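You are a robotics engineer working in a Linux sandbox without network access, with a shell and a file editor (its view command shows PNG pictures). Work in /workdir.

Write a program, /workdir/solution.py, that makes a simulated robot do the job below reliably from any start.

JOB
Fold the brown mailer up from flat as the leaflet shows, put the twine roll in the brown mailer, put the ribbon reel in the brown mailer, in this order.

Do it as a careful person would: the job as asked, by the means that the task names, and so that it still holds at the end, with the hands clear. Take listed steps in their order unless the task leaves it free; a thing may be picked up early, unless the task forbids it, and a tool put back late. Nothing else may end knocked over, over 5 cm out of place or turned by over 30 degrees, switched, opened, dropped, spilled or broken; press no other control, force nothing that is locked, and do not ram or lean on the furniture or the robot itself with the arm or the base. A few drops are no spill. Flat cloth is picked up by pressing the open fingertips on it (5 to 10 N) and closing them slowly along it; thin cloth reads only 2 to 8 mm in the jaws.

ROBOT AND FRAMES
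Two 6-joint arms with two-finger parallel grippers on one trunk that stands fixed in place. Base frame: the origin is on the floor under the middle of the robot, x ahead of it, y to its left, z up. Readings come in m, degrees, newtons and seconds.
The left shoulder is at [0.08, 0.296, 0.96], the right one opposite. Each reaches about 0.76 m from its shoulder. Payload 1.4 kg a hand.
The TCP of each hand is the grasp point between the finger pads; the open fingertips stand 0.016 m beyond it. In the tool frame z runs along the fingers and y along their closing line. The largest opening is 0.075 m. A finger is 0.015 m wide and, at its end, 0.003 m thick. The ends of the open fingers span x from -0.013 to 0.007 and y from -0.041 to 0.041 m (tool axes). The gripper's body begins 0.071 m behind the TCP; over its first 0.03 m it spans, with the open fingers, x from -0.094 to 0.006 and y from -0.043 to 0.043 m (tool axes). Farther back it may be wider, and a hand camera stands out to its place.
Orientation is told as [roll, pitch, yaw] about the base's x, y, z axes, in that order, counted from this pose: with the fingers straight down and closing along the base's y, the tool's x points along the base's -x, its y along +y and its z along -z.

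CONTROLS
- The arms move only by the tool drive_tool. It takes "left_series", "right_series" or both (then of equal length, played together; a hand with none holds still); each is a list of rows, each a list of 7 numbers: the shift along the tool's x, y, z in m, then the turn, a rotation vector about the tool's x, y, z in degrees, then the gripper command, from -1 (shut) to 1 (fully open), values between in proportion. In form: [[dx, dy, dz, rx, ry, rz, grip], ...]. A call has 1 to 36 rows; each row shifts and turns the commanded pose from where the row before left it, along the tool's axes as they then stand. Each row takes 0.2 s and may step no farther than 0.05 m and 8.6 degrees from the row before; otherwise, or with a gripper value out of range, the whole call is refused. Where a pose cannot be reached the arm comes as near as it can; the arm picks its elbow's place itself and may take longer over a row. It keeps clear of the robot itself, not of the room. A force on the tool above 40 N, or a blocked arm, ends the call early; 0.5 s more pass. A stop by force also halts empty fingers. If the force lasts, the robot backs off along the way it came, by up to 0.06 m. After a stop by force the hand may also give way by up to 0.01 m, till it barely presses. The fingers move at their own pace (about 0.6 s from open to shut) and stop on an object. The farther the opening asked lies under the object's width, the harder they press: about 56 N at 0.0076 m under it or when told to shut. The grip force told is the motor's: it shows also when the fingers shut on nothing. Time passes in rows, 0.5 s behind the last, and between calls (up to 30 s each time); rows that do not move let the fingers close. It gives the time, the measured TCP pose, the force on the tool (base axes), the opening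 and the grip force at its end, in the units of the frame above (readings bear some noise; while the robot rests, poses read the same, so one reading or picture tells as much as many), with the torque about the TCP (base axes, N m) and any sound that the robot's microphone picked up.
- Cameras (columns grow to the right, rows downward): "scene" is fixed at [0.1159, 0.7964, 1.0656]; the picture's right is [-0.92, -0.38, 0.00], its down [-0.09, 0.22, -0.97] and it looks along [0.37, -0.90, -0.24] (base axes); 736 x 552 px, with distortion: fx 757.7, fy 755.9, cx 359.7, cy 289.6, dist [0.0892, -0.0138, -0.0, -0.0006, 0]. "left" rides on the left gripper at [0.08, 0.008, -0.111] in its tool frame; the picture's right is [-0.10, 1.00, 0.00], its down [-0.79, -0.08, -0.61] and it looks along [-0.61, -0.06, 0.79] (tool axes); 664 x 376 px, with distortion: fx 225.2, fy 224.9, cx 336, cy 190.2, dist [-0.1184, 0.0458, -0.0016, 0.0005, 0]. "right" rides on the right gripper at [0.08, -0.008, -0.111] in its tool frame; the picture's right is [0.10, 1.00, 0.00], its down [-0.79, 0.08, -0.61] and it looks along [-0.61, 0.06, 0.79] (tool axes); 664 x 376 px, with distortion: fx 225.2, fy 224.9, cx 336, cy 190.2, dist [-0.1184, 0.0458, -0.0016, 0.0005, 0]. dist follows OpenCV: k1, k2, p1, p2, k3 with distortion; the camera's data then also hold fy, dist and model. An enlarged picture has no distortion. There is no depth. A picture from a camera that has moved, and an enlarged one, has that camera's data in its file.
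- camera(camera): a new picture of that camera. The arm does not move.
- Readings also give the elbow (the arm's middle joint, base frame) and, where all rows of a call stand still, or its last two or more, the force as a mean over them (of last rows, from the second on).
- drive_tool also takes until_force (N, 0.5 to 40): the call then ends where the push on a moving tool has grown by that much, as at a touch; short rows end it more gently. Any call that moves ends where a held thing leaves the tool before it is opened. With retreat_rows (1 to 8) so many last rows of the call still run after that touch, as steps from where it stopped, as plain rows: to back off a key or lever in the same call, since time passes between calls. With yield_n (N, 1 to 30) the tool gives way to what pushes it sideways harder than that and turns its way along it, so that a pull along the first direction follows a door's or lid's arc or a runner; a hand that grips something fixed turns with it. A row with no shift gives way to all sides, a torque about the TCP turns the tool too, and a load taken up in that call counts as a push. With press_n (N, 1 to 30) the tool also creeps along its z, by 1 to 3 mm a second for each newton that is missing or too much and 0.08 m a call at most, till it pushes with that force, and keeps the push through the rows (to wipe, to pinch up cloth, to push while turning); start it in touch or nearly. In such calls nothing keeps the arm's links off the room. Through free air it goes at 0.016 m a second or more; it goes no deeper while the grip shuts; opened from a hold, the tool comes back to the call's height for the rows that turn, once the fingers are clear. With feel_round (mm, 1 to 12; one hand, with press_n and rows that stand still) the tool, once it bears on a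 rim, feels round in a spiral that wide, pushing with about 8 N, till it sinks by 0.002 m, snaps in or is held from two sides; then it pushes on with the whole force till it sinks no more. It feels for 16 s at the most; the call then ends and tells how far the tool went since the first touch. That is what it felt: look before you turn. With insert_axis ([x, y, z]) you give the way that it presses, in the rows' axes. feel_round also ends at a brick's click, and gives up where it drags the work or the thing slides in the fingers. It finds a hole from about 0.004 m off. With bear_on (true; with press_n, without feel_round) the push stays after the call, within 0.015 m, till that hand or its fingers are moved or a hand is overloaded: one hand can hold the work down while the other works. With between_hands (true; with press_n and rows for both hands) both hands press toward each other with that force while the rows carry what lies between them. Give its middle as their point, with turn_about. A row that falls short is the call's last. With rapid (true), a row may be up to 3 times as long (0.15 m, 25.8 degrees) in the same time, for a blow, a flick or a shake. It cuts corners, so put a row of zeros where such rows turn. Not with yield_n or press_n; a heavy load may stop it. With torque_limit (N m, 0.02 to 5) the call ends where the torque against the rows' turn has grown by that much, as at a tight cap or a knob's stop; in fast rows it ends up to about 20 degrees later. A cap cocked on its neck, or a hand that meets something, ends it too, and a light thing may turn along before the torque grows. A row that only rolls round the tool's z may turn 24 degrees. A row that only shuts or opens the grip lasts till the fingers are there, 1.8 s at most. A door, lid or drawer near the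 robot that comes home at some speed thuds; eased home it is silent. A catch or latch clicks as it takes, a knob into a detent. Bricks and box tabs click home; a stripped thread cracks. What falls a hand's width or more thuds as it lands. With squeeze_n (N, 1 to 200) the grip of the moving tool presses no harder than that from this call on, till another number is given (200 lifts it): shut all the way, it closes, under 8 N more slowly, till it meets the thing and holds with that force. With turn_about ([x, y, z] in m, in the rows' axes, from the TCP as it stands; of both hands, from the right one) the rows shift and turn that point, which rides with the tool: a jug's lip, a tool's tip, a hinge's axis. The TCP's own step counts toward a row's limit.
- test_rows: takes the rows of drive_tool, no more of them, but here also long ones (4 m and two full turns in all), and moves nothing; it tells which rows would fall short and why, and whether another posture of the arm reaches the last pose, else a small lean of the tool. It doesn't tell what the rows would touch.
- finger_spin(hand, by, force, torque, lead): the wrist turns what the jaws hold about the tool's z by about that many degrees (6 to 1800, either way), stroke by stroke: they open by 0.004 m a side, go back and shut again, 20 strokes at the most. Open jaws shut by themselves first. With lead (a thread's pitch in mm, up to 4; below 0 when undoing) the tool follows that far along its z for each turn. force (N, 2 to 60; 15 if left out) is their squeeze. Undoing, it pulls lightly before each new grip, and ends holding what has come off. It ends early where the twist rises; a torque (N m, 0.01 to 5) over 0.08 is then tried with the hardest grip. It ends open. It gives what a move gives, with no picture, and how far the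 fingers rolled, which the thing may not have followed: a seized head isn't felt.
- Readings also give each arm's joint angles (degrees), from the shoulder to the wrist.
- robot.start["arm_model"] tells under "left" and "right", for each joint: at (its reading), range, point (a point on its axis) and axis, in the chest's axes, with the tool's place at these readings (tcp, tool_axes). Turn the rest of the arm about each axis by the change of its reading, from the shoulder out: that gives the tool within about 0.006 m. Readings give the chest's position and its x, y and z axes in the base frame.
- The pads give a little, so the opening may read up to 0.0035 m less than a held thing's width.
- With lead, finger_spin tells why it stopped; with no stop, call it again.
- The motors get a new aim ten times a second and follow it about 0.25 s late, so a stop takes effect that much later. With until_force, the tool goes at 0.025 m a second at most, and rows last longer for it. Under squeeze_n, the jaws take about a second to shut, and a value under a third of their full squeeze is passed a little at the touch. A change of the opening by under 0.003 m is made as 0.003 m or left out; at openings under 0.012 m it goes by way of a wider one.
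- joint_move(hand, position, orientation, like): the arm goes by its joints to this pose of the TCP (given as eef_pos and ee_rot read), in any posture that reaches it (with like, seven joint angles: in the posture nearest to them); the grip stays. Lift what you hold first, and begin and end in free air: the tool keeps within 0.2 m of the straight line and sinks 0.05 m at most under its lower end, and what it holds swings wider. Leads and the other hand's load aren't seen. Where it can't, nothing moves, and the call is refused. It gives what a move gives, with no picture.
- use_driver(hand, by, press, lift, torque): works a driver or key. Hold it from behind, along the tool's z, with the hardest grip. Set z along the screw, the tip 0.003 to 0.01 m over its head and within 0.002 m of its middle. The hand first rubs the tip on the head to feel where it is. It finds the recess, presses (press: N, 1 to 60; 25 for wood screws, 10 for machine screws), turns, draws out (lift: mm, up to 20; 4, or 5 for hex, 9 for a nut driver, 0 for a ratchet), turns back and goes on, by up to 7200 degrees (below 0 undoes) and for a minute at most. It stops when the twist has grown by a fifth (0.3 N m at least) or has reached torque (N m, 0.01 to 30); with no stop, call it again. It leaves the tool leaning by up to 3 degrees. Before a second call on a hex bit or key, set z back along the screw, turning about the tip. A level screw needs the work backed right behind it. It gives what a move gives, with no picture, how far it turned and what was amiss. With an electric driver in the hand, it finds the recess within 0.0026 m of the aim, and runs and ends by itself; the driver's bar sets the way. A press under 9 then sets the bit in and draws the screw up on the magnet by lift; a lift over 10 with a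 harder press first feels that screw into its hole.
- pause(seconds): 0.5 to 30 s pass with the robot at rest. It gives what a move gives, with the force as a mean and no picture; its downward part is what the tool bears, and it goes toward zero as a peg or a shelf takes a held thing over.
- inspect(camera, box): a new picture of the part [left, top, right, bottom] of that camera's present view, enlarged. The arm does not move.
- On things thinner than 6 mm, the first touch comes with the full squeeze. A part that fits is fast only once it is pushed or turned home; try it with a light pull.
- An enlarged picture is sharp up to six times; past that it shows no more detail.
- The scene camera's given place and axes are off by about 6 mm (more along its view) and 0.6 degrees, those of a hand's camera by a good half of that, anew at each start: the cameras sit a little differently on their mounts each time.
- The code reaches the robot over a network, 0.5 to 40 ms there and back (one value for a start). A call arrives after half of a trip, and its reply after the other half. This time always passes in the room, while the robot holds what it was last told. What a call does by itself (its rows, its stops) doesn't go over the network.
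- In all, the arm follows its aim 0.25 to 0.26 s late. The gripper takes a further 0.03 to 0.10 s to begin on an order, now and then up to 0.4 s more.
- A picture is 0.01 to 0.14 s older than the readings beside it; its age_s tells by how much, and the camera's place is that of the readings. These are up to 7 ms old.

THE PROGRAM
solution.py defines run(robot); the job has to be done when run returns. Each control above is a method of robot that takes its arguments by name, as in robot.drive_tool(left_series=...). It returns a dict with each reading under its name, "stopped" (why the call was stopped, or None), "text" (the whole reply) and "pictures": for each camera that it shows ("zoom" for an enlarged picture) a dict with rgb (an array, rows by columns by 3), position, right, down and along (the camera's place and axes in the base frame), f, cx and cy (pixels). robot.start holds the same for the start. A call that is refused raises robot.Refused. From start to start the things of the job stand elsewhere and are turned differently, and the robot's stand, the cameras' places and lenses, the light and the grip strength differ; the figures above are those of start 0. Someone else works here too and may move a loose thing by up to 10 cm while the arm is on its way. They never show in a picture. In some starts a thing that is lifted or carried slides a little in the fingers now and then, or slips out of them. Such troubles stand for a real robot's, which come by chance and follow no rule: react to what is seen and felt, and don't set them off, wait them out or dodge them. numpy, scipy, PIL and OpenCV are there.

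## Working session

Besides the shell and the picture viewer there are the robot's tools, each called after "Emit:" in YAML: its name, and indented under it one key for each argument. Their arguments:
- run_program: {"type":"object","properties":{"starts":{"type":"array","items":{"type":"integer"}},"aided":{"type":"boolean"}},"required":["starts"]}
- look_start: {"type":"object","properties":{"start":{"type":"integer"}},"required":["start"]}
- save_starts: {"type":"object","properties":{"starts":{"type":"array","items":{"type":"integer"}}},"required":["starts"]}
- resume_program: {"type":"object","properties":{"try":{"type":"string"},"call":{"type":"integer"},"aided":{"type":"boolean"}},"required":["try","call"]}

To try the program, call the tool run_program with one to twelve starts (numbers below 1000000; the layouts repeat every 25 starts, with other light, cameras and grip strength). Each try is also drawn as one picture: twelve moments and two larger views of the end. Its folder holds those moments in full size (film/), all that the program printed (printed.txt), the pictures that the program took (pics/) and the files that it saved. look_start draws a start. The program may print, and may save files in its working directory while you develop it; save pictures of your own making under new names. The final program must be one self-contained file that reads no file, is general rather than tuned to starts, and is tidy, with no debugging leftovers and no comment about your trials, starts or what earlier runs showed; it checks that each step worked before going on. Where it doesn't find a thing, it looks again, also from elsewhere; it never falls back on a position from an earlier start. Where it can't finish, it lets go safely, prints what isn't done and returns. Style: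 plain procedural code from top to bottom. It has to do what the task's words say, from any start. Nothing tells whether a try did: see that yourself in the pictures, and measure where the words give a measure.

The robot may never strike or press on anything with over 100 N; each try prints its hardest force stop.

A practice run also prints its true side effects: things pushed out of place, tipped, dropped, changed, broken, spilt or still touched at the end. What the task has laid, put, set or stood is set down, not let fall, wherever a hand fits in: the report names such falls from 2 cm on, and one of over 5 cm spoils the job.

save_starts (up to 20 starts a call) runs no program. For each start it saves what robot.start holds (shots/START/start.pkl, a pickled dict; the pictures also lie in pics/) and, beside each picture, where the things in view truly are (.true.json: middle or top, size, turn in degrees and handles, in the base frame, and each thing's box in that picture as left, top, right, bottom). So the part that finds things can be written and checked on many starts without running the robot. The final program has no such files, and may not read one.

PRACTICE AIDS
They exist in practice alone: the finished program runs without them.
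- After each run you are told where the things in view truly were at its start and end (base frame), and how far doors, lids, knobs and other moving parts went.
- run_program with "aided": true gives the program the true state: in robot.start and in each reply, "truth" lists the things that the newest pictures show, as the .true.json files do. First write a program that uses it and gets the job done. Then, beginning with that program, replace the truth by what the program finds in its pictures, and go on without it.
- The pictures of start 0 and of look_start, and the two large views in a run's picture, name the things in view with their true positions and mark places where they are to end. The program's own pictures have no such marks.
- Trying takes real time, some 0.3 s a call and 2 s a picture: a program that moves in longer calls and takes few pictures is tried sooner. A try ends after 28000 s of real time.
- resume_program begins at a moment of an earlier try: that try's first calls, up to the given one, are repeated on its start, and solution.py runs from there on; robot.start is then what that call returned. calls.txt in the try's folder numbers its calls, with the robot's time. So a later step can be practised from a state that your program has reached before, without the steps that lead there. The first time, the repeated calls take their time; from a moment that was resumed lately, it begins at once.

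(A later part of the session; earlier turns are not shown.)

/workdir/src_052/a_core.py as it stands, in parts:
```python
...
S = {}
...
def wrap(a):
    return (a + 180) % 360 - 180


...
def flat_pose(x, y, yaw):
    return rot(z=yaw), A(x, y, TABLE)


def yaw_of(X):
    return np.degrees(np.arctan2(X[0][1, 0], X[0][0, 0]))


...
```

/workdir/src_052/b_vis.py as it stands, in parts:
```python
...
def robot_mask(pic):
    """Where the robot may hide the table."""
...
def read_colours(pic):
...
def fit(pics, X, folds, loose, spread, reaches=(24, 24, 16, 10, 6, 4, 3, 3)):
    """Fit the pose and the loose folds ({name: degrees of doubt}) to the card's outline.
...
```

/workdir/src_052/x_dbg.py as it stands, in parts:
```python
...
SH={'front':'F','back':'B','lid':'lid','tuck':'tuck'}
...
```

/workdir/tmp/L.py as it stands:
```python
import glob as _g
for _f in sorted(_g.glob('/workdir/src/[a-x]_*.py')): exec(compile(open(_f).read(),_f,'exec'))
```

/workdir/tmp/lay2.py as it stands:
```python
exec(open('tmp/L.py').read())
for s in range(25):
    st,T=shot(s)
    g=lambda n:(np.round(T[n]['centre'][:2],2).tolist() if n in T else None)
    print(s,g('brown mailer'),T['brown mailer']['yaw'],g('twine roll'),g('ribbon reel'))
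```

```bash
cd /workdir && cat src/x_dbg.py; for f in 5 6 7 8; do echo "#### e$f"; cat tmp/e$f.py; done; python3 tmp/lay2.py
```

```text
import pickle, os, time
np.set_printoptions(precision=2,suppress=True,linewidth=170)
def bright(pic,k=1):
    im=pic['rgb'].astype(float); g=np.log(0.45)/np.log(max(im.mean(),10)/255); im=(255*(im/255)**min(g,1)).astype(np.uint8)
    return cv2.resize(im[:,:,::-1],None,fx=k,fy=k)
def draw(pic,X=None,ang={},k=1,edges=True):
    im=bright(pic,k)
    if 'robot' in pic:
        cs,_=cv2.findContours(cv2.resize(pic['robot'],None,fx=k,fy=k).astype(np.uint8),cv2.RETR_LIST,cv2.CHAIN_APPROX_NONE); cv2.drawContours(im,cs,-1,(0,200,0),1)
    if X is None: return im
    T=panels(X,ang)
    for n,p in BLANK.items():
        R,t=T[n]
        for l in p['loops']:
            l=(l[:,None]+(np.roll(l,-1,0)-l)[:,None]*np.arange(6)[None,:,None]/6).reshape(-1,3)
            P=l@R.T+t; ok=in_view(pic,P,-30); q=np.round(((project(pic,P)+.5)*k-.5)*8).astype(np.int32)
            for i in range(len(q)):
                if ok[i] and ok[i-1]: cv2.line(im,tuple(map(int,q[i])),tuple(map(int,q[i-1])),(255,255,0),1,cv2.LINE_AA,3)
    if edges:
        for e in find_edges(pic,T,3)[1]: cv2.circle(im,(int((e[0]+.5)*k),int((e[1]+.5)*k)),1,(0,0,255),-1)
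    return im
def mont(ims,cols=3,w=640,labels=None,path='/workdir/tmp/m1.png'):
    ims=[cv2.resize(i,(w,int(i.shape[0]*w/i.shape[1])),interpolation=cv2.INTER_AREA) for i in ims]; h=max(i.shape[0] for i in ims)
    out=np.zeros((h*((len(ims)+cols-1)//cols),w*cols,3),np.uint8)
    for k,i in enumerate(ims):
        if labels: cv2.putText(i,str(labels[k]),(4,16),0,.55,(0,255,255),2)
        out[k//cols*h:k//cols*h+i.shape[0],k%cols*w:k%cols*w+w]=i
    cv2.imwrite(path,out)
class Fake:
    def __init__(s,start): s.start=start
def shot(s):
    import json,glob
    st=pickle.load(open(f'/workdir/shots/{s}/start.pkl','rb')); setup(Fake(st)); T={}
    for f in glob.glob(f'/workdir/shots/{s}/pics/*.true.json'):
        for t in json.load(open(f))['things']: T[t['name']]=t
    return st,T
SH={'front':'F','back':'B','lid':'lid','tuck':'tuck'}
TN={'front':'front wall','back':'back wall','lid':'lid','tuck':'tuck flap'}
for _h in HANDS:
    for _a,_b,_c in (('front ear','front ear','fe'),('back ear','back ear','be'),('wing','lid wing','w'),('outer','outer wall','o'),('top','wall top','t'),('inner','inner wall','i')):
        TN[_h+' '+_a]=_h+' '+_b; SH[_h+' '+_a]=_h[0]+_c
def truth():
    T={t['name']:t for t in (S['last'].get('truth') or [])}
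    if S.get('truth'): T={t['name']:t for t in S['truth']}; S['last']['truth']=S['truth']; S['truth']=None
    return T
def tfolds():
    T=truth(); return {k:T['brown mailer '+n]['now'] for k,n in TN.items() if 'brown mailer '+n in T}
def tX():
    m=truth().get('brown mailer')
    if not m: return None
    R,t=flat_pose(*m['centre'][:2],m['yaw'])
    if 'gauge' not in S: Q=S['X'][0]@R.T; S['gauge']=(Q,S['X'][1]-Q@t)
    Q,d=S['gauge']; return Q@R,Q@t+d
def rep(tag,h=None,F=None,tip=(-4,0,16)):
    f=tfolds(); P=S.setdefault('shown',{}); s=' '.join(f'{SH[k]}{v:.0f}' for k,v in f.items() if abs(v-P.get(k,0))>1.4); P.update({k:v for k,v in f.items() if abs(v-P.get(k,0))>1.4}); e=ms=''
    if h: F=F or S['X']; e=f" {h[0]}:{np.round(tip_place(h,F,tip)).astype(int).tolist()} f{np.round(F[0].T@S['last'][h+'_ft_force']).astype(int).tolist()}".replace(', ',',')
    X=tX()
    if X:
        m=truth()['brown mailer']; d=np.round(S['X'][0].T@(X[1]-S['X'][1])*1000+[0,0,(m['centre'][2]-.7415)*1000]).astype(int); dy=wrap(yaw_of(X)-yaw_of(S['X']))
        if np.abs(d).max()>1 or abs(dy)>1.2 or m['tilt']: ms=f"M{d.tolist()} y{dy:.0f} t{m['tilt']}".replace(', ',',')
    if ms==S.get('ms'): ms=''
    else: S['ms']=ms
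    snd=[l[:80] for l in S['last']['text'].split('\n') if 'sound' in l or 'heard' in l]
    print(tag,'|',s,'|',ms,e,*snd)
def keep(pic):
    S['n']=S.get('n',0)+1
    pickle.dump((dict({k:v for k,v in pic.items() if k not in ('red','yellow','light','warm','card','robot')}),tX(),tfolds(),{k:S[k] for k in ('arm','offset','mount','cast','X','folds')}),open(f"v{S['n']:03d}.pkl",'wb'))
def cheat(cam):
    pic=look(cam); S['folds'].update(tfolds()); X=tX()
    F=fit([pic],X,S['folds'],{k:2 for k,v in S['folds'].items() if v>3},(4,4,1,.3,.3,2),(6,4,3,3))
    S['X']=flat_pose(*F['X'][1][:2],yaw_of(F['X'])); keep(pic)
    print('  seen',cam,S['X'][1][:2]*1000,round(yaw_of(S['X']),1),'vs truth',(F['X'][1]-X[1])*1000,round(wrap(yaw_of(F['X'])-yaw_of(X)),1),F['hits'],round(F['share'],2))
class Count:
    def __init__(s,r,n=0): s.r=r; s.n=n; s.start=r.start; s.Refused=r.Refused
    def __getattr__(s,k):
        def f(**kw):
            out=getattr(s.r,k)(**kw); s.n+=1; return out
        return f
def mark(name):
    print('== MARK',name,'call',S['robot'].n,'t',S['last']['time_s'])
    pickle.dump(({k:v for k,v in S.items() if k not in ('robot','truth')},S['robot'].n),open(f'{name}.pkl','wb'))
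def restore(robot,run,name):
    import glob
    D,n=pickle.load(open(glob.glob(f'/workdir/runs/{run}*/{name}.pkl')[0],'rb')); S.update(D); S['robot']=Count(robot,n)
#### e5

def hover(h,flap,along,lean,flip,z=85):
    approach(h,aim(h,frame(flap),(along,-20,z),stance(0,0,lean,flip),opening=75),0.85); cheat(h)
def run(robot):
    restore(robot,'033','cracked')
    h='left'; g=(-30,0,False)
    z=pinch(h,'front',*g)
    drag(h,g,z,flat_pose(.42,0.02,0)); let_go(h,g,z,42); retire(h)
    # twine out of the way
    p=A(.493,.335,.757)
    approach(h,(*command(h,p+A(0,0,.08),DOWN),75)); go(h,(*command(h,p,DOWN),75),step=.015); set_grip(h,0,squeeze_n=15,still=4); print(width(h))
    q=A(.34,.40,.758); go(h,(*command(h,p+A(0,0,.05),DOWN),None),(*command(h,q+A(0,0,.05),DOWN),None),(*command(h,q,DOWN),None),step=.015); set_grip(h,75,still=2); retire(h)
    hover('right','front',-22,0,False)
    mark('station')
    raise_front('right'); cheat('right'); retire('right'); mark('front')
    F=frame('tuck'); flip=margin(h,F,[((0,0,0),stance(0,0,0,True))])>margin(h,F,[((0,0,0),stance(0,0,0,False))])
    for i in range(2):
        hover(h,'tuck',0,0,flip); crack(h,'tuck',0,0,flip)
    hover(h,'tuck',0,0,flip); mark('tuck')
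    raise_back('left'); retire('left'); retire('right'); cheat('scene'); mark('back')
#### e6

def hover(h,flap,along,lean,flip,z=85):
    approach(h,aim(h,frame(flap),(along,-20,z),stance(0,0,lean,flip),opening=75),0.85); cheat(h)
def run(robot):
    restore(robot,'037','back')
    goal=flat_pose(.42,0,-90); hands=['right']
    for i in range(3):
        h,g,share=choose_grasp(hands,goal); print(h,g,share)
        hover(h,'front',*g); z=pinch(h,'front',*g); drag(h,g,z,between(S['X'],goal,share)); let_go(h,g,z,80); cheat(h)
        if share==1: break
    retire(h); cheat('scene'); mark('turned')
    pin_floor('left'); mark('pinned')
    fold_ear('right',1); fold_ear('right',-1); cheat('right'); cheat('scene'); mark('ears')
#### e7

def run(robot):
    restore(robot,'044','ajar'); h='right'; S['loud']=0
    hh,F,(x,y),R=S['held']; S['off']=aim(hh, F, (x, y, 3), R), aim(hh, F, (x, y, 10), R), aim(hh, F, A(x, y, 3) - R[:, 2] * 75 / -R[2, 2], R)
    straighten(h,1); straighten(h,-1)
    unhold(); retire('left'); 
    hold('right', upright(), (-5,-50), stance(90,-8,32))
    approach('left', side_point('left', -1, -130, 70, 52, 0), 0.85); cheat('left')
    fold_ear('left',1); fold_ear('left',-1); cheat('left'); unhold(); retire('right'); mark('ears4')
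    hold_ears('left'); look('scene'); look('left')
    approach(h, side_point(h, -1, -130, 50, 52, 36), 0.83); cheat(h)
    roll_top(h); mark('curled');
    close_side(h); cheat(h); cheat('scene'); mark('side')
#### e8

def run(robot):
    restore(robot,'050','ears4'); h='right'; S['loud']=0; S['shown']={}; rep('start')
    clamp_ears('left'); mark('clamped')
    approach(h, side_point(h, -1, -130, 70, 52, 0), 0.83); cheat(h)
    fold_ear(h,1,70); fold_ear(h,-1,65)
    approach(h, side_point(h, -1, -130, 50, 52, 36), 0.83); cheat(h); mark('refolded')
    roll_top(h); mark('curled');
    close_side(h); cheat(h); cheat('scene'); mark('side')
0 [0.5, 0.14] 169.0 [0.39, 0.31] [0.47, -0.16]
1 [0.45, -0.0] -104.0 [0.45, 0.3] [0.45, -0.25]
2 [0.47, -0.1] -18.0 [0.36, 0.21] [0.34, -0.37]
3 [0.49, -0.02] -95.0 [0.48, 0.25] [0.38, -0.28]
4 [0.48, 0.03] -81.0 [0.65, 0.24] [0.54, -0.25]
5 [0.38, -0.08] -137.0 [0.45, 0.18] [0.38, -0.38]
6 [0.44, -0.14] -55.0 [0.46, 0.23] [0.49, -0.39]
7 [0.47, -0.06] -99.0 [0.59, 0.18] [0.51, -0.32]
8 [0.4, -0.01] 32.0 [0.41, 0.33] [0.38, -0.29]
9 [0.41, 0.03] -8.0 [0.5, 0.34] [0.65, -0.2]
10 [0.4, 0.02] -76.0 [0.45, 0.28] [0.59, -0.15]
11 [0.36, -0.08] -109.0 [0.35, 0.26] [0.34, -0.33]
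12 [0.51, 0.12] 52.0 [0.57, 0.31] [0.56, -0.14]
13 [0.42, 0.01] -22.0 [0.48, 0.33] [0.32, -0.25]
14 [0.45, 0.1] -106.0 [0.41, 0.31] [0.53, -0.11]
15 [0.44, -0.09] -114.0 [0.58, 0.2] [0.47, -0.34]
16 [0.42, 0.14] 29.0 [0.38, 0.41] [0.47, -0.24]
17 [0.5, 0.08] -3.0 [0.44, 0.43] [0.56, -0.2]
18 [0.48, 0.19] 157.0 [0.51, 0.41] [0.5, -0.1]
19 [0.39, 0.11] 49.0 [0.4, 0.38] [0.4, -0.12]
20 [0.36, -0.04] -126.0 [0.38, 0.21] [0.37, -0.29]
21 [0.52, -0.14] 114.0 [0.44, 0.26] [0.34, -0.35]
22 [0.38, -0.05] -93.0 [0.46, 0.23] [0.5, -0.3]
23 [0.42, -0.12] 13.0 [0.4, 0.26] [0.3, -0.32]
24 [0.4, 0.1] -169.0 [0.31, 0.35] [0.5, -0.22]
```

View /workdir/start0/pics/000_scene.png

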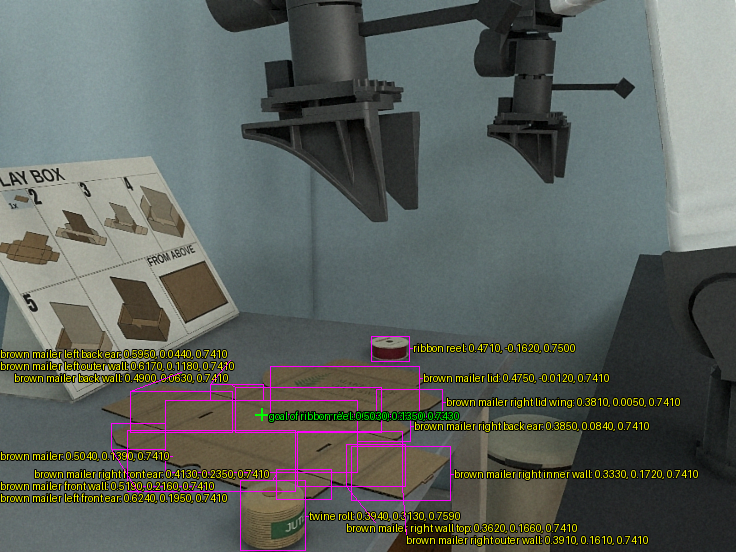

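```bash
cd /workdir && ls runs/052_start9 runs/052_start9/pics runs/052_start9/film; cat runs/052_start9/printed.txt | cut -c1-170; ls tmp
```

```text
runs/052_start9:
calls.txt
clamped.pkl
curled.pkl
film
film.png
pics
printed.txt
refolded.pkl
side.pkl
solution.py
squeezed.pkl
v020.pkl
v021.pkl
v022.pkl
v023.pkl

runs/052_start9/film:
00_641s.png
01_675s.png
02_675s.png
03_713s.png
04_713s.png
05_751s.png
06_751s.png
07_776s.png
08_776s.png
09_783s.png
10_783s.png
11_783s.png

runs/052_start9/pics:
444_right.json
444_right.png
473_right.json
473_right.png
511_scene.json
511_scene.png
513_right.json
513_right.png
518_right.json
518_right.png
519_scene.json
519_scene.png
start | F82 B71 lid-3 tuck23 lfe86 lbe76 rfe68 rbe77 |  
  on ears w2.4 | lbe85 | M[4,2,0] y0 t0  l:[-10,4,22] f[1,-1,1]
  ears 14 w2.4 |  | M[5,4,-1] y0 t0  l:[-11,3,21] f[7,-5,6]
  ears 5 w2.9 | F86 B90 lbe87 | M[4,6,-1] y-1 t0  l:[-8,5,5] f[0,0,5]
  ears 3 w2.9 |  | M[4,6,0] y-1 t0  l:[-8,4,4] f[1,1,12]
clamp ears w2.2 | lfe88 | M[4,6,-1] y-1 t0  l:[-3,1,1] f[2,0,20]
== MARK clamped call 384 t 662.9
  seen right [422.32  -7.14] -90.3 vs truth [-4.24 -2.11 -2.2 ] 0.5 158 0.79
  start | ri16 | M[-2,4,-1] y-0 t0  r:[30,-126,24] f[1,-1,3]
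  ear 60 | rbe79 |   r:[19,-101,24] f[1,0,0]
  ear 90 | rfe71 rbe101 |   r:[17,-84,26] f[1,0,4]
  ear 110 | rfe85 rbe117 |   r:[21,-72,27] f[-2,-1,2]
  ear 132 | rfe83 rbe143 |   r:[29,-60,30] f[-3,-1,2]
  held |  |   r:[29,-60,30] f[-2,0,1]
ear done | rfe67 rbe85 |   r:[27,-165,52] f[5,2,-7]
  start |  |   r:[-36,-128,26] f[0,-1,2]
  ear 60 | rfe68 |   r:[-20,-102,28] f[2,0,2]
  ear 90 | rfe102 |   r:[-20,-84,26] f[-2,-2,1]
  ear 110 | rfe130 |   r:[-21,-72,26] f[0,0,0]
  ear 132 | rfe161 |   r:[-31,-59,23] f[2,-1,-1]
  held |  |   r:[-31,-59,24] f[2,0,0]
ear done | rfe97 |   r:[-34,-165,52] f[1,1,-2]
  seen right [423.58  -8.15] -90.6 vs truth [-2.98 -3.12 -2.23] 0.2 168 0.82
== MARK refolded call 415 t 720.7
  (-101, 2.5) w36 |  | M[-3,3,-1] y-0 t0  r:[-7,-103,3] f[-2,0,4]
  (-96, 24) w36 | ro6 rt3 ri21 | M[-3,3,0] y-0 t0  r:[-7,-96,24] f[2,0,-3]
  (-76, 32) w30 | ro10 rt5 ri26 |   r:[-8,-79,29] f[1,-1,-3]
radial 60.0 0
  deep w24.6 | ro24 rt3 ri18 |   r:[0,-55,26] f[-1,-4,0]
radial 54.7 -4.0
  deep w13.3 | ro27 |   r:[1,-50,25] f[-5,0,1]
radial 53.7 -4.5
  deep w13.2 |  |   r:[1,-49,25] f[0,-2,0]
  clamped w2.5 r52.2 | ro31 rt6 ri3 |   r:[1,-45,28] f[-2,-2,0]
  roll (27, 35) w2.7 | ro27 rt23 | M[-3,3,-1] y-0 t0  r:[2,-47,25] f[2,-1,0]
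  roll (22, 20) w2.7 | ro20 rt47 |   r:[2,-50,20] f[3,-3,0]
  roll (17, 5) w2.7 | ro16 rt66 |   r:[2,-51,17] f[-3,-3,3]
  roll (12, -8) w2.7 | rw-2 ro11 rt82 ri4 |   r:[2,-51,13] f[-7,-5,6]
  roll (10, -18) w2.5 | rt91 |   r:[2,-51,14] f[0,-1,4]
  waited |  |  
rolled | ro9 rt51 ri15 |   r:[2,-69,78] f[5,3,-4]
== MARK curled call 433 t 747.7
  (-52, 3) w75 |  |   r:[-11,-49,5] f[0,-1,-2]
  (-46, 15) w75 | ro21 | M[-3,3,0] y-0 t0  r:[-9,-44,15] f[3,-1,-2]
  (-36, 28) w75 | ro34 |   r:[-8,-36,26] f[2,-3,-3]
  (-22, 37) w75 | rbe87 ro59 |   r:[-9,-23,38] f[1,-3,2]
  (39, 58) w75 x[-0.05 -0.12] | rbe90 ro90 |   r:[-9,-2,40] f[-1,-2,2]
  (38, 56) w52 x[-0.13 -0.33] |  |   r:[-10,-1,40] f[2,-2,-3]
  (37, 38) w45 x[-0.24 -0.09] | rt65 ri19 | M[-3,3,-1] y-0 t0  r:[-12,-1,35] f[1,-1,-6]
  (36, 19) w34 x[-0.36 -0.04] | rt87 ri27 |   r:[-11,-1,36] f[-1,-3,6]
  (34, 0) w27 x[-0.58 -0.33] | rfe93 rt98 ri37 |   r:[-10,0,36] f[-2,-2,3]
  (24, 0) w26 x[-0.71 -0.55] | ri52 |   r:[-10,-1,26] f[-1,0,5]
CUT stopped in row 3 (right hand): the held thing left the tool; the comma []
  (14, 0) w25 x[-0.74  0.  ] | rfe89 rt84 ri78 | M[-2,6,0] y1 t1  r:[-14,-2,9] f[0,0,0]
  (14, 0) w19 x[-0.61  0.6 ] | rt77 ri92 | M[-2,6,0] y1 t0  r:[-14,-3,8] f[4,3,1]
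  down 4 {'squeeze_n': 12} 17.1 g8.1 | rt75 ri96 |   r:[-9,5,10] f[0,0,3]
== MARK squeezed call 449 t 772.4
  down 10 {'squeeze_n': 20} 8.7 g32.3 | rt81 ri100 | M[-2,5,-1] y1 t0  r:[-13,3,6] f[1,1,4] heard: click
  down 18 {} 8.7 g32.8 |  |   r:[-16,3,4] f[1,2,12]
  down 0 {} 8.7 g32.2 |  |   r:[-10,2,9] f[0,1,-2]
  open |  | M[-2,5,0] y1 t0  r:[-11,2,11] f[0,-1,-2]
  up |  |   r:[-8,3,86] f[1,1,-2]
  seen right [429.11  -8.43] -89.7 vs truth [ 0.59 -2.34 -0.34] 0.1 192 0.92
  seen scene [429.4   -5.89] -89.8 vs truth [0.87 0.2  0.26] 0.0 269 1.02
== MARK side call 460 t 783.2
009_start10.pkl
009_start22.pkl
L.py
cd.py
col.py
col2.py
e1.py
e2.py
e3.py
e4.py
e5.py
e6.py
e7.py
e8.py
e_cal.py
e_cal2.py
e_cal3.py
geo.py
it1.py
lay.py
lay2.py
m1.png
m2.png
mont.py
rect.png
rect.py
sum.py
t1.py
t2.py
t3.py
t4.py
t5.py
t6.py
u1.py
u2.py
u3.py
u4.py
u5.py
v1.py
v2.py
zm.py
```

```bash
cd /workdir && cut -c1-150 runs/037_start9/printed.txt; echo ------; cut -c1-150 runs/038_start9/printed.txt | head -40; echo -----; cut -c1-150 runs/033_start9/printed.txt | head -30; ls runs/*/v0*.pkl | wc -l
```

```text
around | F19 | M[-2,4,-1] y0 t0  l:[-31,-25,4] f[-2,1,3]
scooped 2.8 | F87 | M[-2,6,0] y0 t0  l:[-30,2,38] f[12,-6,1]
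pinched 2.7 | F87 | M[-3,6,0] y0 t0  l:[-30,3,38] f[0,0,2]
dragged 2.7 | F87 | M[-3,7,0] y-1 t1  l:[-31,4,38] f[-4,2,2]
  !! reach left [45. 71. 24. 84. 90. 45.]
let go | F45 | M[-2,18,0] y-1 t0 
CUT None ['left hand out of reach, approached as far as the arm can: row 1 (row 1: joint 4 at its end (1 is at the shoulder); short by 0.026 m and 0.0
48.7
  seen right [415.87  37.23] -0.2 vs truth [-2.03 -1.03 -0.75] 0.6 202 1.02
== MARK station call 139 t 186.3
hold | F45 | M[2,1,-1] y-1 t0  l:[-23,71,-1] f[0,1,20]
  arc 45.2 | F51 | M[2,1,-1] y-1 t0  r:[-23,-27,30] f[0,0,-3]
  arc 65.2 | F66 | M[2,1,-1] y-1 t0  r:[-23,-18,37] f[0,-1,-6]
  arc 85.2 | F81 | M[2,1,-1] y-1 t0  r:[-23,-7,39] f[1,-3,-1]
  arc 105.2 | F98 | M[2,1,-1] y-1 t0  r:[-22,5,39] f[-4,-6,2]
  arc 125.2 | F118 | M[2,1,-1] y-1 t0  r:[-24,17,32] f[-2,-5,4]
over | F136 lfe-2 rfe-2 | M[2,1,-1] y-1 t0  r:[-24,26,25] f[-3,-6,6]
held | F137 lfe-5 rfe-5 | M[2,1,-1] y-1 t0  r:[-24,27,24] f[-1,-6,6]
back | F82 | M[2,1,-1] y-1 t0  r:[-23,-59,57] f[1,1,-1]
  seen right [416.86  35.74] -0.6 vs truth [-1.04 -2.52 -0.69] 0.2 196 0.99
== MARK front call 163 t 250.2
  seen left [417.13  40.57] -0.5 vs truth [-0.78  2.3  -2.06] 0.2 173 1.0
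press | F82 | M[1,-2,0] y-0 t0  l:[1,22,-1] f[1,2,19]
top 65.5 16.9 | F81 tuck13 | M[1,5,0] y-0 t0  l:[-1,35,-10] f[-8,3,13]
cracked | F81 tuck13 | M[1,2,0] y-0 t0 
  seen left [417.08  44.77] -0.3 vs truth [-0.95  2.51 -2.08] 0.5 168 1.0
press | F81 tuck13 | M[1,-3,0] y-0 t0  l:[1,22,-1] f[0,3,18]
top 63.4 50.5 | F81 tuck53 | M[1,-3,0] y-0 t0  l:[1,20,-2] f[5,-4,15]
cracked | F81 tuck24 | M[1,-7,0] y1 t0 
  seen left [416.78  40.  ] -0.2 vs truth [-1.1   2.73 -2.03] -0.4 169 1.01
== MARK tuck call 192 t 292.8
hold | F78 tuck24 | M[1,-3,-1] y0 t0  r:[5,60,-3] f[2,1,19]
  plough -188,4 | F78 tuck24 | M[1,-3,-1] y0 t0  l:[2,-188,1] f[-2,-2,0]
  plough -172,22 | F78 B2 lid2 tuck28 | M[1,-3,-1] y0 t0  l:[0,-176,18] f[-5,-6,-3]
  plough -150,65 | F78 B11 lid9 tuck31 | M[1,-3,-1] y0 t0  l:[-1,-157,58] f[-5,-4,-3]
  plough -110,120 | F78 B32 lid13 tuck31 | M[1,-3,-1] y0 t0  l:[-1,-116,113] f[1,-3,0]
  plough -60,100 | F78 B20 lid62 tuck25 | M[1,-3,-1] y0 t0  l:[-2,-61,114] f[0,-3,5]
  plough -25,55 | F78 B40 lid60 tuck25 | M[1,-3,-1] y0 t0  l:[-5,-35,55] f[1,-4,4]
  arc 70 | F78 B63 lid34 tuck25 | M[1,-3,-1] y0 t0  l:[-5,-20,46] f[7,-4,5]
  arc 90 | F78 B87 lid34 tuck25 | M[1,-3,-1] y0 t0  l:[-6,0,52] f[-2,-4,4]
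  arc 110 | F78 B100 lid27 tuck29 | M[1,-3,-1] y0 t0  l:[-5,13,52] f[-1,-6,4]
  arc 130 | F78 B113 lid4 tuck45 | M[1,-3,-1] y0 t0  l:[-5,24,48] f[0,-5,7]
over | F78 B134 lid-25 tuck48 | M[1,-3,-1] y0 t0  l:[-4,36,34] f[2,-3,6]
held | F77 B134 lid-26 tuck47 | M[1,-3,-1] y0 t0  l:[-4,36,34] f[-1,-2,6]
back | F77 B78 tuck24 | M[1,-3,-1] y0 t0  l:[2,-60,55] f[2,1,-2]
  seen scene [417.78  37.35] 0.2 vs truth [-0.09  0.09  0.43] 0.0 290 0.91
== MARK back call 223 t 370.9
------
right (28, 0, False) 0.75
  seen right [416.95  36.71] 0.2 vs truth [-0.93 -0.55 -0.34] 0.0 91 0.9
around | F77 B78 |   r:[28,-9,30] f[-1,-1,0]
scooped 2.7 | F90 B75 | M[0,-2,0] y-0 t0  r:[28,-4,28] f[-14,-9,1]
pinched 2.5 | F90 B75 | M[1,-2,-1] y-0 t0  r:[30,-3,29] f[11,8,1]
dragged 2.5 | F89 B71 | M[1,8,-1] y-0 t0  r:[28,4,28] f[0,2,2]
let go | F82 B71 tuck24 | M[1,8,-1] y-0 t0 
  seen right [424.72   9.55] -67.2 vs truth [-2.33 -1.41 -0.61] 0.6 107 0.95
right (-28, 0, True) 1
  seen right [425.06  12.26] -67.3 vs truth [-2.    1.3   0.62] 0.5 98 0.96
around | F82 B71 | M[2,1,-1] y-0 t0  r:[-29,-6,32] f[-1,1,0]
scooped 2.7 | F90 B71 | M[3,-4,-1] y-0 t0  r:[-29,-4,29] f[1,-4,2]
pinched 2.5 | F90 B71 | M[3,-4,-1] y-0 t0  r:[-29,-3,29] f[1,-3,2]
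dragged 2.5 | F89 B70 | M[1,1,0] y1 t0  r:[-30,0,29] f[0,-2,2]
let go | F82 B70 tuck24 |  
  seen right [418.74   0.57] -89.1 vs truth [-1.94  1.42  0.32] 0.7 107 0.88
  seen scene [420.86  -1.48] -89.3 vs truth [ 0.18 -0.63  0.16] 0.5 381 1.0
== MARK turned call 255 t 423.4
hold | F82 B70 |   l:[-11,41,2] f[0,0,21]
== MARK pinned call 260 t 434.3
  start | F82 B70 |   r:[89,-121,17] f[-3,0,5]
  ear 0 | F82 B79 rbe21 |   r:[58,-124,13] f[3,-1,1]
  ear 30 | F82 B83 rbe42 |   r:[38,-118,13] f[2,-1,-2]
  ear 60 | F82 B83 rbe70 |   r:[24,-105,12] f[4,-1,-1]
  ear 90 | F82 B70 rbe87 |   r:[16,-86,11] f[0,0,-1]
  ear 120 | F82 B60 rbe113 |   r:[21,-69,14] f[-1,-2,1]
  ear 140 | F82 B51 rbe132 |   r:[29,-59,13] f[-3,-1,1]
  ear 155 | F82 B44 rbe144 |   r:[35,-55,11] f[-4,-1,1]
  held | F81 B44 rbe144 |   r:[35,-55,12] f[-2,-2,-1]
ear done | F81 B60 rbe86 |   r:[19,-165,53] f[1,2,-5]
  start | F81 B60 |   r:[-88,-120,18] f[1,-1,0]
  ear 0 | F92 B60 rfe17 rbe86 |   r:[-55,-120,16] f[-4,0,3]
  ear 30 | F93 B60 rfe32 rbe86 |   r:[-40,-117,15] f[-3,-1,3]
  ear 60 | F86 B60 rfe63 rbe86 |   r:[-26,-105,14] f[-2,-2,1]
  ear 90 | F82 B60 rfe98 rbe86 |   r:[-20,-86,15] f[-5,-4,5]
  ear 120 | F78 B60 rfe136 rbe86 |   r:[-24,-66,16] f[2,-2,1]
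  ear 140 | F77 B60 rfe162 rbe86 |   r:[-35,-56,12] f[1,-1,0]
  ear 155 | F74 B60 rfe172 rbe86 |   r:[-41,-52,12] f[0,-1,1]
  held | F74 B60 rfe172 rbe86 |   r:[-41,-52,13] f[2,0,-1]
ear done | F74 B60 rfe103 rbe86 |   r:[-24,-165,50] f[-3,2,-1]
-----
  seen left [402.43  15.83] -9.9 vs truth [ 1.11 -3.94  0.61] -0.1 167 0.98
press |  | M[-2,4,-1] y0 t0  l:[-31,16,2] f[2,1,20]
top 63.8 41.2 | F12 | M[-1,2,-1] y0 t0  l:[-29,21,-4] f[3,-2,18]
cracked | F12 | M[-2,4,0] y0 t0 
  seen left [402.99  14.85] -9.8 vs truth [ 1.66 -4.92  0.77] 0.0 153 0.88
press | F12 | M[-2,5,-1] y-0 t0  l:[-31,17,2] f[2,0,19]
top 62.9 48.7 | F41 | M[-1,5,-1] y-0 t0  l:[-29,12,-1] f[4,-4,16]
cracked | F19 | M[-1,10,0] y-0 t0 
  seen left [405.23  20.42] -10.2 vs truth [ 1.76 -4.29  0.64] -0.4 152 0.91
== MARK cracked call 117 t 144.8
around | F19 | M[-2,4,0] y0 t0  l:[-29,-33,12] f[3,-2,-1]
pinched 0.0 | F17 | M[-1,23,-1] y-1 t0  l:[-33,3,34] f[2,-2,-1]
Traceback (most recent call last):
  File "solution.py", line 851, in run
    drag(h,g,z,flat_pose(.43,0,0)); let_go(h,g,z,42)
    ~~~~^^^^^^^^^^^^^^^^^^^^^^^^^^
  File "solution.py", line 742, in drag
    way = [held_wall(h, grasp, between(S['X'], goal, share), 90, height, push=(0, 0, -1.5))
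           ~~~~~~~~~^^^^^^^^^^^^^^^^^^^^^^^^^^^^^^^^^^^^^^^^^^^^^^^^^^^^^^^^^^^^^^^^^^^^^^^
  File "solution.py", line 737, in held_wall
    place = along, -height * cos(angle), 1.5 + (height - 1.5) * sin(angle)
                   ^^^^^^^
TypeError: bad operand type for unary -: 'NoneType'
71
```

```bash
cd /workdir && cat tmp/cd.py; cut -c1-150 runs/050_start9/printed.txt | head -48; echo; cut -c1-150 runs/044_start9/printed.txt | sed -n 1,45p
```

```text
exec(open('tmp/L.py').read())
from scipy.spatial import ConvexHull
D,_=pickle.load(open('runs/037_start9/back.pkl','rb')); S.update(D)
def lumps(opening):
    def block(xs,ys,zs): return [(x,y,z) for x in xs for y in ys for z in zs]
    parts=[block((-94,6),(-44,44),(-71,-101)),block((-78,-10),(-34,34),(-101,-200)),block((-20,90),(-6,6),(-112,-128)),block((72,108),(-18,18),(-102,-138))]
    for s in (-1,1):
        lv=[block(xs,(s*opening/2,s*(opening/2+t)),(z,)) for xs,t,z in (((-10,1),3,16),((-33,3),11,-15),((-50,4),14,-26),((-90,5),18,-41),((-92,6),24,-71))]
        parts+=[a+b for a,b in zip(lv,lv[1:])]
    return [np.array(p,float) for p in parts]
_H={}
def hulls(o):
    o=round(o)
    if o not in _H: _H[o]=[ConvexHull(p).equations for p in lumps(o)]
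    return _H[o]
PTS={}
for n,p in BLANK.items():
    l=(p['loops'][0][:,:2]*1000).astype(np.float32); lo,hi=l.min(0),l.max(0)
    g=[(u,v,1.5) for u in np.arange(lo[0],hi[0],4) for v in np.arange(lo[1],hi[1],4) if cv2.pointPolygonTest(l,(float(u),float(v)),False)>0]
    PTS[n]=np.vstack([np.array(g).reshape(-1,3)/1000,p['points']])
def dist(p,R,o,P):
    Q=(P-p)@R*1000
    d=np.min([(Q@e[:,:3].T+e[:,3]).max(1) for e in hulls(o)],0)-1.5
    return d
def clear(p,R,o,X,folds):
    T=panels(X,folds); out={}
    for n,(Rn,t) in T.items():
        d=dist(p,R,o,PTS[n]@Rn.T+t); i=d.argmin(); out[n]=(d[i],PTS[n][i]*1000)
    out['table']=(min((l@R.T)[:,2].min() for l in lumps(o))+(p[2]-TABLE)*1000,None)
    return out
def hands_gap(a,b):
    (p,R,o),(q,Q,w)=a,b
    P=np.vstack([(l[:,None]*t+l[None]*(1-t)).reshape(-1,3) for l in lumps(w) for t in (.25,.5,1)])/1000@Q.T+q
    return dist(p,R,o,P).min()+1.5
XE=flat_pose(.42,0,-90); FE=(np.eye(3),XE[1])
  upright | B93 | M[-5,0,-1] y-2 t0  r:[59,-75,31] f[3,0,-1]
straight | B78 |   r:[90,-165,70] f[10,-3,-2]
  upright | F93 | M[-5,1,-1] y-1 t0  r:[-61,-74,36] f[-4,-2,2]
straight | F82 lid-3 |   r:[-93,-164,68] f[-1,2,-4]
hold | F86 rfe69 |   r:[-10,-54,1] f[1,0,18]
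  seen left [419.33  -2.19] -90.3 vs truth [-1.32 -0.35 -1.39] -0.5 151 0.76
  start |  |   l:[90,120,25] f[-2,2,3]
  ear 0 | B84 lbe21 |   l:[59,123,25] f[3,0,-2]
  ear 30 | B86 lbe44 |   l:[40,116,24] f[3,1,-2]
  ear 60 | lbe72 |   l:[25,103,22] f[-1,1,-1]
  ear 90 | B78 lbe100 |   l:[17,83,23] f[1,0,0]
  ear 110 | B75 lbe116 |   l:[20,70,28] f[0,1,1]
  ear 125 | B72 lbe127 |   l:[28,62,29] f[-4,2,1]
  held |  |   l:[28,62,29] f[0,2,1]
ear done | lbe76 |   l:[30,164,51] f[2,-1,-5]
  start |  |   l:[-88,119,25] f[1,3,4]
  ear 0 | lfe13 |   l:[-54,119,25] f[-3,0,0]
  ear 30 | lfe35 |   l:[-37,114,26] f[-3,0,1]
  ear 60 | lfe61 |   l:[-23,104,24] f[-3,2,1]
  ear 90 | lfe93 |   l:[-20,86,24] f[1,2,-2]
  ear 110 | lfe123 |   l:[-19,72,25] f[5,2,0]
  ear 125 | lfe144 |   l:[-23,62,26] f[5,0,-3]
  held |  |   l:[-24,62,25] f[2,1,1]
ear done | lfe86 |   l:[-32,164,51] f[0,-2,-5]
  seen left [420.24  -1.03] -90.2 vs truth [-0.41  0.82 -0.68] 0.6 262 1.02
== MARK ears4 call 373 t 645.8
  on ears | F82 tuck23 |   l:[6,90,49] f[-1,1,1]
  ears 0.33 w38 |  |   l:[5,88,47] f[-1,2,2]
  ears 0.66 w32 | F81 B74 lfe88 lbe80 |   l:[3,85,46] f[-4,3,2]
  ears 1 w28 | F78 B77 lfe96 lbe90 |   l:[1,78,46] f[0,0,4]
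hold ears |  |   l:[-1,78,43] f[-5,3,19]
  seen right [416.89  -4.12] -90.0 vs truth [-3.76 -2.27 -1.59] 0.8 167 0.85
  (-101, 2.5) w36 |  | M[-2,4,-1] y-1 t0  r:[-9,-101,2] f[0,-2,2]
  (-96, 24) w36 | ro5 rt3 ri21 |   r:[-9,-97,23] f[2,-1,-2]
  (-76, 32) w32 | ro10 rt6 ri26 | M[-2,4,0] y0 t0  r:[-8,-79,29] f[3,-2,-3]
radial 59.4 0
  deep w23.0 | lfe98 lbe92 lo5 ro12 rt4 ri20 | M[-3,5,6] y0 t4  r:[0,-54,28] f[-1,-2,0]
radial 54.5 -4.0
  deep w14.1 | ro10 | M[-3,5,8] y0 t5  r:[0,-49,26] f[-1,-3,1]
radial 54.4 -4.4
  deep w14.1 |  | M[-3,5,8] y0 t6  r:[0,-49,26] f[-2,-1,1]
  clamped w2.7 r51.0 | lfe93 lbe87 lo3 ro33 ri0 | M[-2,5,2] y0 t2  r:[1,-42,31] f[-5,-1,5]
  roll (27, 35) w2.8 | lfe91 lbe85 lo1 rfe74 ro43 rt9 | M[-2,5,-1] y0 t0  r:[1,-38,31] f[-2,0,2]
  roll (22, 20) w3.4 | rfe77 ro49 rt17 |   r:[1,-33,35] f[2,-2,7]
  roll (17, 5) w5.9 | F80 ro32 rt54 |   r:[0,-43,26] f[-1,-3,10]
  roll (12, -8) w2.7 | B79 ro8 rt81 ri8 |   r:[1,-53,12] f[-1,-1,3]
  roll (10, -18) w2.5 | rt90 |   r:[0,-52,13] f[-3,-4,4]
  waited |  |  

hold | F82 B70 |   l:[-11,57,2] f[-2,1,23]
  start |  |   r:[88,-121,25] f[-6,-2,5]
  ear 0 | B85 rbe17 |   r:[60,-122,29] f[0,0,-4]
  ear 30 | B87 rbe40 |   r:[40,-117,27] f[3,0,-1]
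  ear 60 | rbe69 |   r:[25,-106,23] f[1,-1,1]
  ear 90 | B77 rbe101 |   r:[16,-85,23] f[0,-2,-2]
  ear 110 | B76 rbe117 |   r:[19,-72,26] f[-1,-2,1]
  ear 125 | B70 rbe130 |   r:[27,-64,30] f[-2,-2,2]
  held |  |   r:[27,-63,30] f[-1,-1,0]
ear done | rbe77 |   r:[26,-165,51] f[-2,2,-6]
  start |  |   r:[-89,-120,25] f[0,-2,3]
  ear 0 | F89 rfe15 |   r:[-56,-120,26] f[-6,0,2]
  ear 30 | F94 rfe30 |   r:[-41,-116,25] f[-5,0,2]
  ear 60 | F90 rfe64 |   r:[-26,-104,24] f[-2,-2,1]
  ear 90 | F81 rfe96 |   r:[-18,-87,25] f[-3,-3,2]
  ear 110 | F76 rfe122 |   r:[-21,-71,26] f[-1,-1,2]
  ear 125 | F74 rfe139 |   r:[-27,-63,25] f[2,-1,-1]
  held |  |   r:[-27,-63,25] f[1,-1,-1]
ear done | rfe83 |   r:[-33,-165,51] f[-1,1,-1]
== MARK ears call 285 t 489.1
  seen right [418.67  -5.45] -89.0 vs truth [-1.98 -3.6  -1.43] 0.8 213 0.95
press |  | M[-4,2,-1] y-1 t0  r:[-32,18,-1] f[-1,4,19]
top 52.8 47.2 | ri34 |   r:[-28,8,0] f[0,-4,21]
cracked | ri9 |  
  seen right [419.35  -6.61] -89.3 vs truth [-1.31 -4.77 -1.21] 0.5 215 0.96
press |  | M[-5,1,-1] y-0 t0  r:[-32,17,-2] f[0,5,19]
top 49.0 47.3 | rfe84 ri43 |   r:[-27,8,1] f[-2,-5,19]
cracked | rfe83 ri16 |  
  seen right [419.42  -6.59] -89.3 vs truth [-1.23 -4.75 -1.26] 0.5 217 0.96
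== MARK ajar call 314 t 532.6
  (-110, 2.5) |  | M[-5,1,-1] y-1 t0  r:[0,-110,3] f[-1,-3,0]
  (-104, 16) | rt3 ri22 |   r:[0,-107,13] f[0,-2,-1]
  (-92, 36) | ro4 rt8 ri33 |   r:[0,-96,33] f[-5,-4,1]
  (-63, 60) | ro11 rt14 ri54 |   r:[1,-68,56] f[-1,-2,-2]
  (-38, 66) | ro17 ri77 |   r:[1,-45,61] f[0,-2,-1]
  (-24, 45) | ro10 ri112 |   r:[0,-29,44] f[1,-3,2]
  (-20, 24) | ro-0 rt10 ri142 | M[-5,2,-1] y-1 t0  r:[0,-23,23] f[0,-2,3]
waited |  |  
curled | ro3 rt2 ri85 |  
== MARK curled call 328 t 563.9
  (-58, 3) |  |   r:[-1,-61,3] f[0,-4,1]
  (-50, 15) | ro8 |   r:[0,-59,10] f[1,-6,-2]
  (-36, 30) | ro6 rt5 ri125 |   r:[3,-38,30] f[2,-1,-1]
  (-20, 42) | ri128 |   r:[1,-18,45] f[1,-1,-2]
  (-3, 46) | ro3 rt1 ri85 |   r:[-5,1,46] f[2,0,-1]
```

```bash
cd /workdir && cat > tmp/v3.py <<'EOF'
exec(open('tmp/L.py').read())
import glob,sys
rng=np.random.default_rng(0)
def load(f):
    pic,X,folds,D=pickle.load(open(f,'rb')); S.update(D); read_colours(pic); pic['robot']=robot_mask(pic); return pic,X,folds
for f in sorted(glob.glob('runs/03[378]_start9/v*.pkl')+glob.glob('runs/04[4]_start9/v*.pkl')+glob.glob('runs/05[02]_start9/v*.pkl')):
    pic,X,folds=load(f)
    act=[k for k,v in folds.items() if v>4 and 'ear' not in k]
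    out=[]
    for sgn in (-1,1):
        g={k:(v+sgn*6 if k in act else (round(v/88)*88 if 'ear' in k else 0)) for k,v in folds.items()}
        X0=flat_pose(*(X[1][:2]+sgn*0.005),yaw_of(X)+2*sgn)
        F=fit([pic],X0,g,{k:10 for k in act},(10,10,1.5,.3,.3,4),(16,12,8,6,4,3,3))
        out.append(f"{np.round((F['X'][1]-X[1])*1000).astype(int).tolist()} {wrap(yaw_of(F['X'])-yaw_of(X)):.1f} sh{F['share']:.2f} "+' '.join(f"{SH[k]}{folds[k]:.0f}:{F['folds'][k]-folds[k]:+.0f}~{F['doubt'][k]:.0f}" for k in act))
    print(f[5:8],f[-7:-4],pic['camera'][:1],out[0]); print('         ',out[1])
EOF
python3 tmp/v3.py
```

```text
033 001 l [1, -4, 1] -0.1 sh1.00 
          [1, -4, 1] -0.1 sh0.98 
033 002 l [2, -5, 1] -0.0 sh0.90 F12:+2~2
          [2, -5, 1] -0.0 sh0.89 F12:+3~2
033 003 l [2, -4, 1] -0.4 sh0.93 F19:+1~2
          [2, -4, 1] -0.4 sh0.93 F19:+2~2
037 004 r [-2, -1, -1] 0.6 sh1.00 F45:+0~1
          [-2, -1, -1] 0.6 sh1.01 F45:+1~1
037 005 r [-1, -2, -1] 0.1 sh0.99 F82:-6~10
          [-1, -2, -1] 0.2 sh0.99 F82:+5~9
037 006 l [-1, 2, -2] 0.2 sh1.00 F82:+3~2
          [-1, 2, -2] 0.2 sh1.00 F82:+4~2
037 007 l [-1, 2, -2] 0.4 sh1.01 F81:+3~2 tuck13:-0~3
          [-1, 3, -2] 0.5 sh1.01 F81:+4~2 tuck13:+2~3
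037 008 l [-1, 3, -2] -0.4 sh1.01 F81:+3~2 tuck24:+2~2
          [-1, 3, -2] -0.4 sh1.01 F81:+3~2 tuck24:+2~2
037 009 s [0, 0, 0] 0.1 sh0.81 B78:+1~1 tuck24:-3~6
          [1, 0, 0] 0.1 sh0.80 B78:+1~1 tuck24:+2~6
038 010 r [-2, -1, 0] 0.0 sh0.92 F77:+1~1 B78:+2~1 tuck24:-2~4
          [-2, -7, 0] 0.1 sh0.83 F77:+8~1 B78:-1~1 tuck24:+2~3
038 011 r [-4, -2, 0] 0.8 sh0.87 F82:+4~1 B71:-0~1 tuck24:+2~3
          [-5, -2, 0] 0.9 sh0.93 F82:+4~1 B71:-0~1 tuck24:+4~4
038 012 r [-2, 2, 1] 0.5 sh0.99 F82:+0~1 B71:+0~1 tuck24:-7~9
          [-8, 0, 0] 0.5 sh0.77 F82:+6~1 B71:-2~1 tuck24:+6~10
038 013 r [-2, 2, 1] 0.7 sh0.87 F82:+0~1 B70:-0~1 tuck24:-3~5
          [-2, 2, 1] 0.7 sh0.86 F82:+0~1 B70:-0~1 tuck24:+6~10
038 014 s [1, -1, 0] 0.5 sh0.29 
          [1, -1, 0] 0.6 sh0.30 
038 015 r [-3, -4, -1] 0.4 sh0.93 F74:-1~1 B60:+4~1
          [-3, -4, -2] 0.5 sh0.92 F74:-1~1 B60:+4~1
038 016 s [1, -1, 0] 0.6 sh0.93 F74:-1~4 B60:+0~1
          [1, -1, 0] 0.7 sh0.93 F74:+1~3 B60:+0~1
044 015 r [-2, -4, -1] 0.8 sh0.89 F74:-5~10 B70:-0~1
          [-2, -4, -2] 0.8 sh0.90 F74:+9~10 B70:-0~1
044 016 r [-1, -5, -1] 0.6 sh0.90 F74:-5~10 B70:-0~1 ri9:-1~1
          [-1, -5, -1] 0.5 sh0.90 F74:+9~10 B70:+0~1 ri9:-0~1
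044 017 r [-1, -5, -1] 0.5 sh0.89 F74:-5~10 B70:-0~1 ri16:-0~1
          [-1, -5, -1] 0.6 sh0.90 F74:+9~10 B70:-0~1 ri16:-0~1
044 018 r [0, -3, 0] 0.6 sh0.87 F82:-5~9 B70:-3~1 ri84:+1~1
          [0, -3, 0] 0.6 sh0.80 F82:+8~9 B70:+5~1 ri84:+1~1
044 019 s [0, -1, 0] 0.5 sh0.94 F82:-7~10 B70:-2~1 ri84:-4~8
          [0, 0, 0] 0.5 sh0.94 F82:+5~10 B70:-2~1 ri84:+4~6
050 018 l [0, 0, -1] -0.1 sh0.74 F86:-6~10 B78:+0~1 ri16:-6~10
          [0, 0, -2] -0.0 sh0.73 F86:+6~10 B78:+1~1 ri16:+6~10
050 019 l [0, 1, -1] 0.5 sh0.89 F86:-6~9 B71:+1~1 ri16:-2~3
          [0, 1, -1] 0.5 sh0.91 F86:+2~2 B71:+1~1 ri16:-0~3
050 020 r [-3, -4, -1] 0.4 sh0.71 F79:-6~10 B78:+0~1 ri16:+0~1
          [-3, -4, -2] 0.4 sh0.73 F79:+5~4 B78:+1~1 ri16:+1~1
050 021 r [-1, 0, 0] -1.8 sh0.23 F85:-6~10 lo17:-20~1 ro61:-6~10 rt37:-6~10 ri9:-6~10
          [8, 15, 0] 5.0 sh0.21 F85:+6~10 lo17:+7~3 ro61:+6~3 rt37:+6~10 ri9:+6~10
050 022 s [3, -3, 0] 2.0 sh0.32 F85:-6~10 lo17:-16~1 ro61:-1~8 rt37:-4~9 ri9:-5~9
          [16, 13, 0] 10.4 sh0.50 F85:+6~10 lo17:-10~1 ro61:+6~10 rt37:+6~10 ri9:+6~10
052 020 r [-5, -3, -1] 0.4 sh0.65 F87:-6~10 B90:-1~1 ri16:-1~1
          [-5, -3, -2] 0.4 sh0.64 F87:+6~10 B90:-0~1 ri16:-1~1
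052 021 r [-4, -5, -1] 0.1 sh0.65 F87:-6~10 B90:-0~1 ri16:-1~1
          [-3, -5, -2] 0.0 sh0.67 F87:+6~10 B90:+0~1 ri16:-0~1
052 022 r [0, -1, 0] -0.1 sh0.63 F87:-3~9 ro90:-2~1 rt80:-8~10 ri99:-6~10
          [0, -2, 0] -0.1 sh0.65 F87:+9~9 ro90:+1~2 rt80:+4~7 ri99:+5~7
052 023 s [1, -1, 0] -0.1 sh0.63 F87:-0~3 ro90:-4~5 rt80:-7~9 ri99:-6~10
          [1, -1, 0] -0.1 sh0.62 F87:+1~3 ro90:+1~5 rt80:+6~10 ri99:+6~10
```

```bash
cd /workdir && for d in runs/*; do echo -n "$(basename $d):$(ls $d/pics 2>/dev/null | grep -c png):$(ls $d/*.pkl 2>/dev/null | wc -l) "; done; echo; cat tmp/it1.py; cat runs/031_start9/pics/$(ls runs/031_start9/pics | grep json | head -3 | tail -1)
```

```text
002_start1:3:0 004_start21:9:0 005_start16:8:0 006_start17:12:0 007_start3:3:0 008_start1:8:0 009_start10:103:1 009_start22:103:1 010_start10:7:0 011_start10:4:0 012_start10:7:0 013_start10:3:1 014_start10:7:0 015_start10:3:0 016_start22:4:0 017_start22:4:0 018_start22:1:0 019_start22:3:0 020_start22:3:0 021_start22:3:0 022_start22:3:0 023_start17:3:1 023_start22:3:1 024_start22:1:0 025_start22:2:0 026_start22:1:0 027_start2:16:1 027_start24:20:1 027_start9:21:1 028_start11:76:1 028_start17:76:1 028_start9:76:1 029_start9:4:0 030_start9:18:0 031_start9:32:6 032_start3:3:1 032_start9:3:1 033_start9:4:4 034_start9:1:0 035_start9:2:0 036_start9:9:9 037_start9:7:10 038_start9:8:10 039_start9:10:8 040_start9:6:5 041_start9:6:5 042_start9:5:3 043_start9:5:5 044_start9:8:11 045_start9:5:6 046_start9:5:5 047_start9:5:7 048_start9:5:6 049_start9:6:7 050_start9:10:9 051_start9:7:7 052_start9:6:9 
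exec(open('tmp/L.py').read())
ims=[]
for s in range(0,24,1):
    st,T=shot(s)
    for name,cam in (('twine roll','left'),('ribbon reel','right')):
        pic=develop(st['pictures'][cam],cam); c=project(pic,A(*T[name]['centre']))[0].astype(int)
        im=np.pad(pic['rgb'],((60,60),(60,60),(0,0)))[max(c[1]+10,0):c[1]+110,max(c[0]+10,0):c[0]+110,::-1]
        if im.shape[:2]!=(100,100): im=np.zeros((100,100,3),np.uint8)
        ims.append(cv2.resize(im,(160,160),interpolation=cv2.INTER_CUBIC))
mont(ims,10,160,[f'{i//2}' for i in range(len(ims))])
ims=[]
for s in (0,4,6,16,17,23):
    st,T=shot(s)
    for cam in ('left','right'): ims.append(st['pictures'][cam]['rgb'][:,:,::-1].copy())
mont(ims,4,440,path='/workdir/tmp/m2.png')
{"position": [0.01, 0.7145, 1.0807], "right": [-0.825, -0.5651, 0.0], "down": [-0.1555, 0.227, -0.9614], "along": [0.5433, -0.7932, -0.2751], "f": 757.7, "cx": 359.7, "cy": 289.6, "fy": 755.9, "dist": [0.0892, -0.0138, -0.0, -0.0006, 0], "model": "radial", "age_s": 0.086}
```

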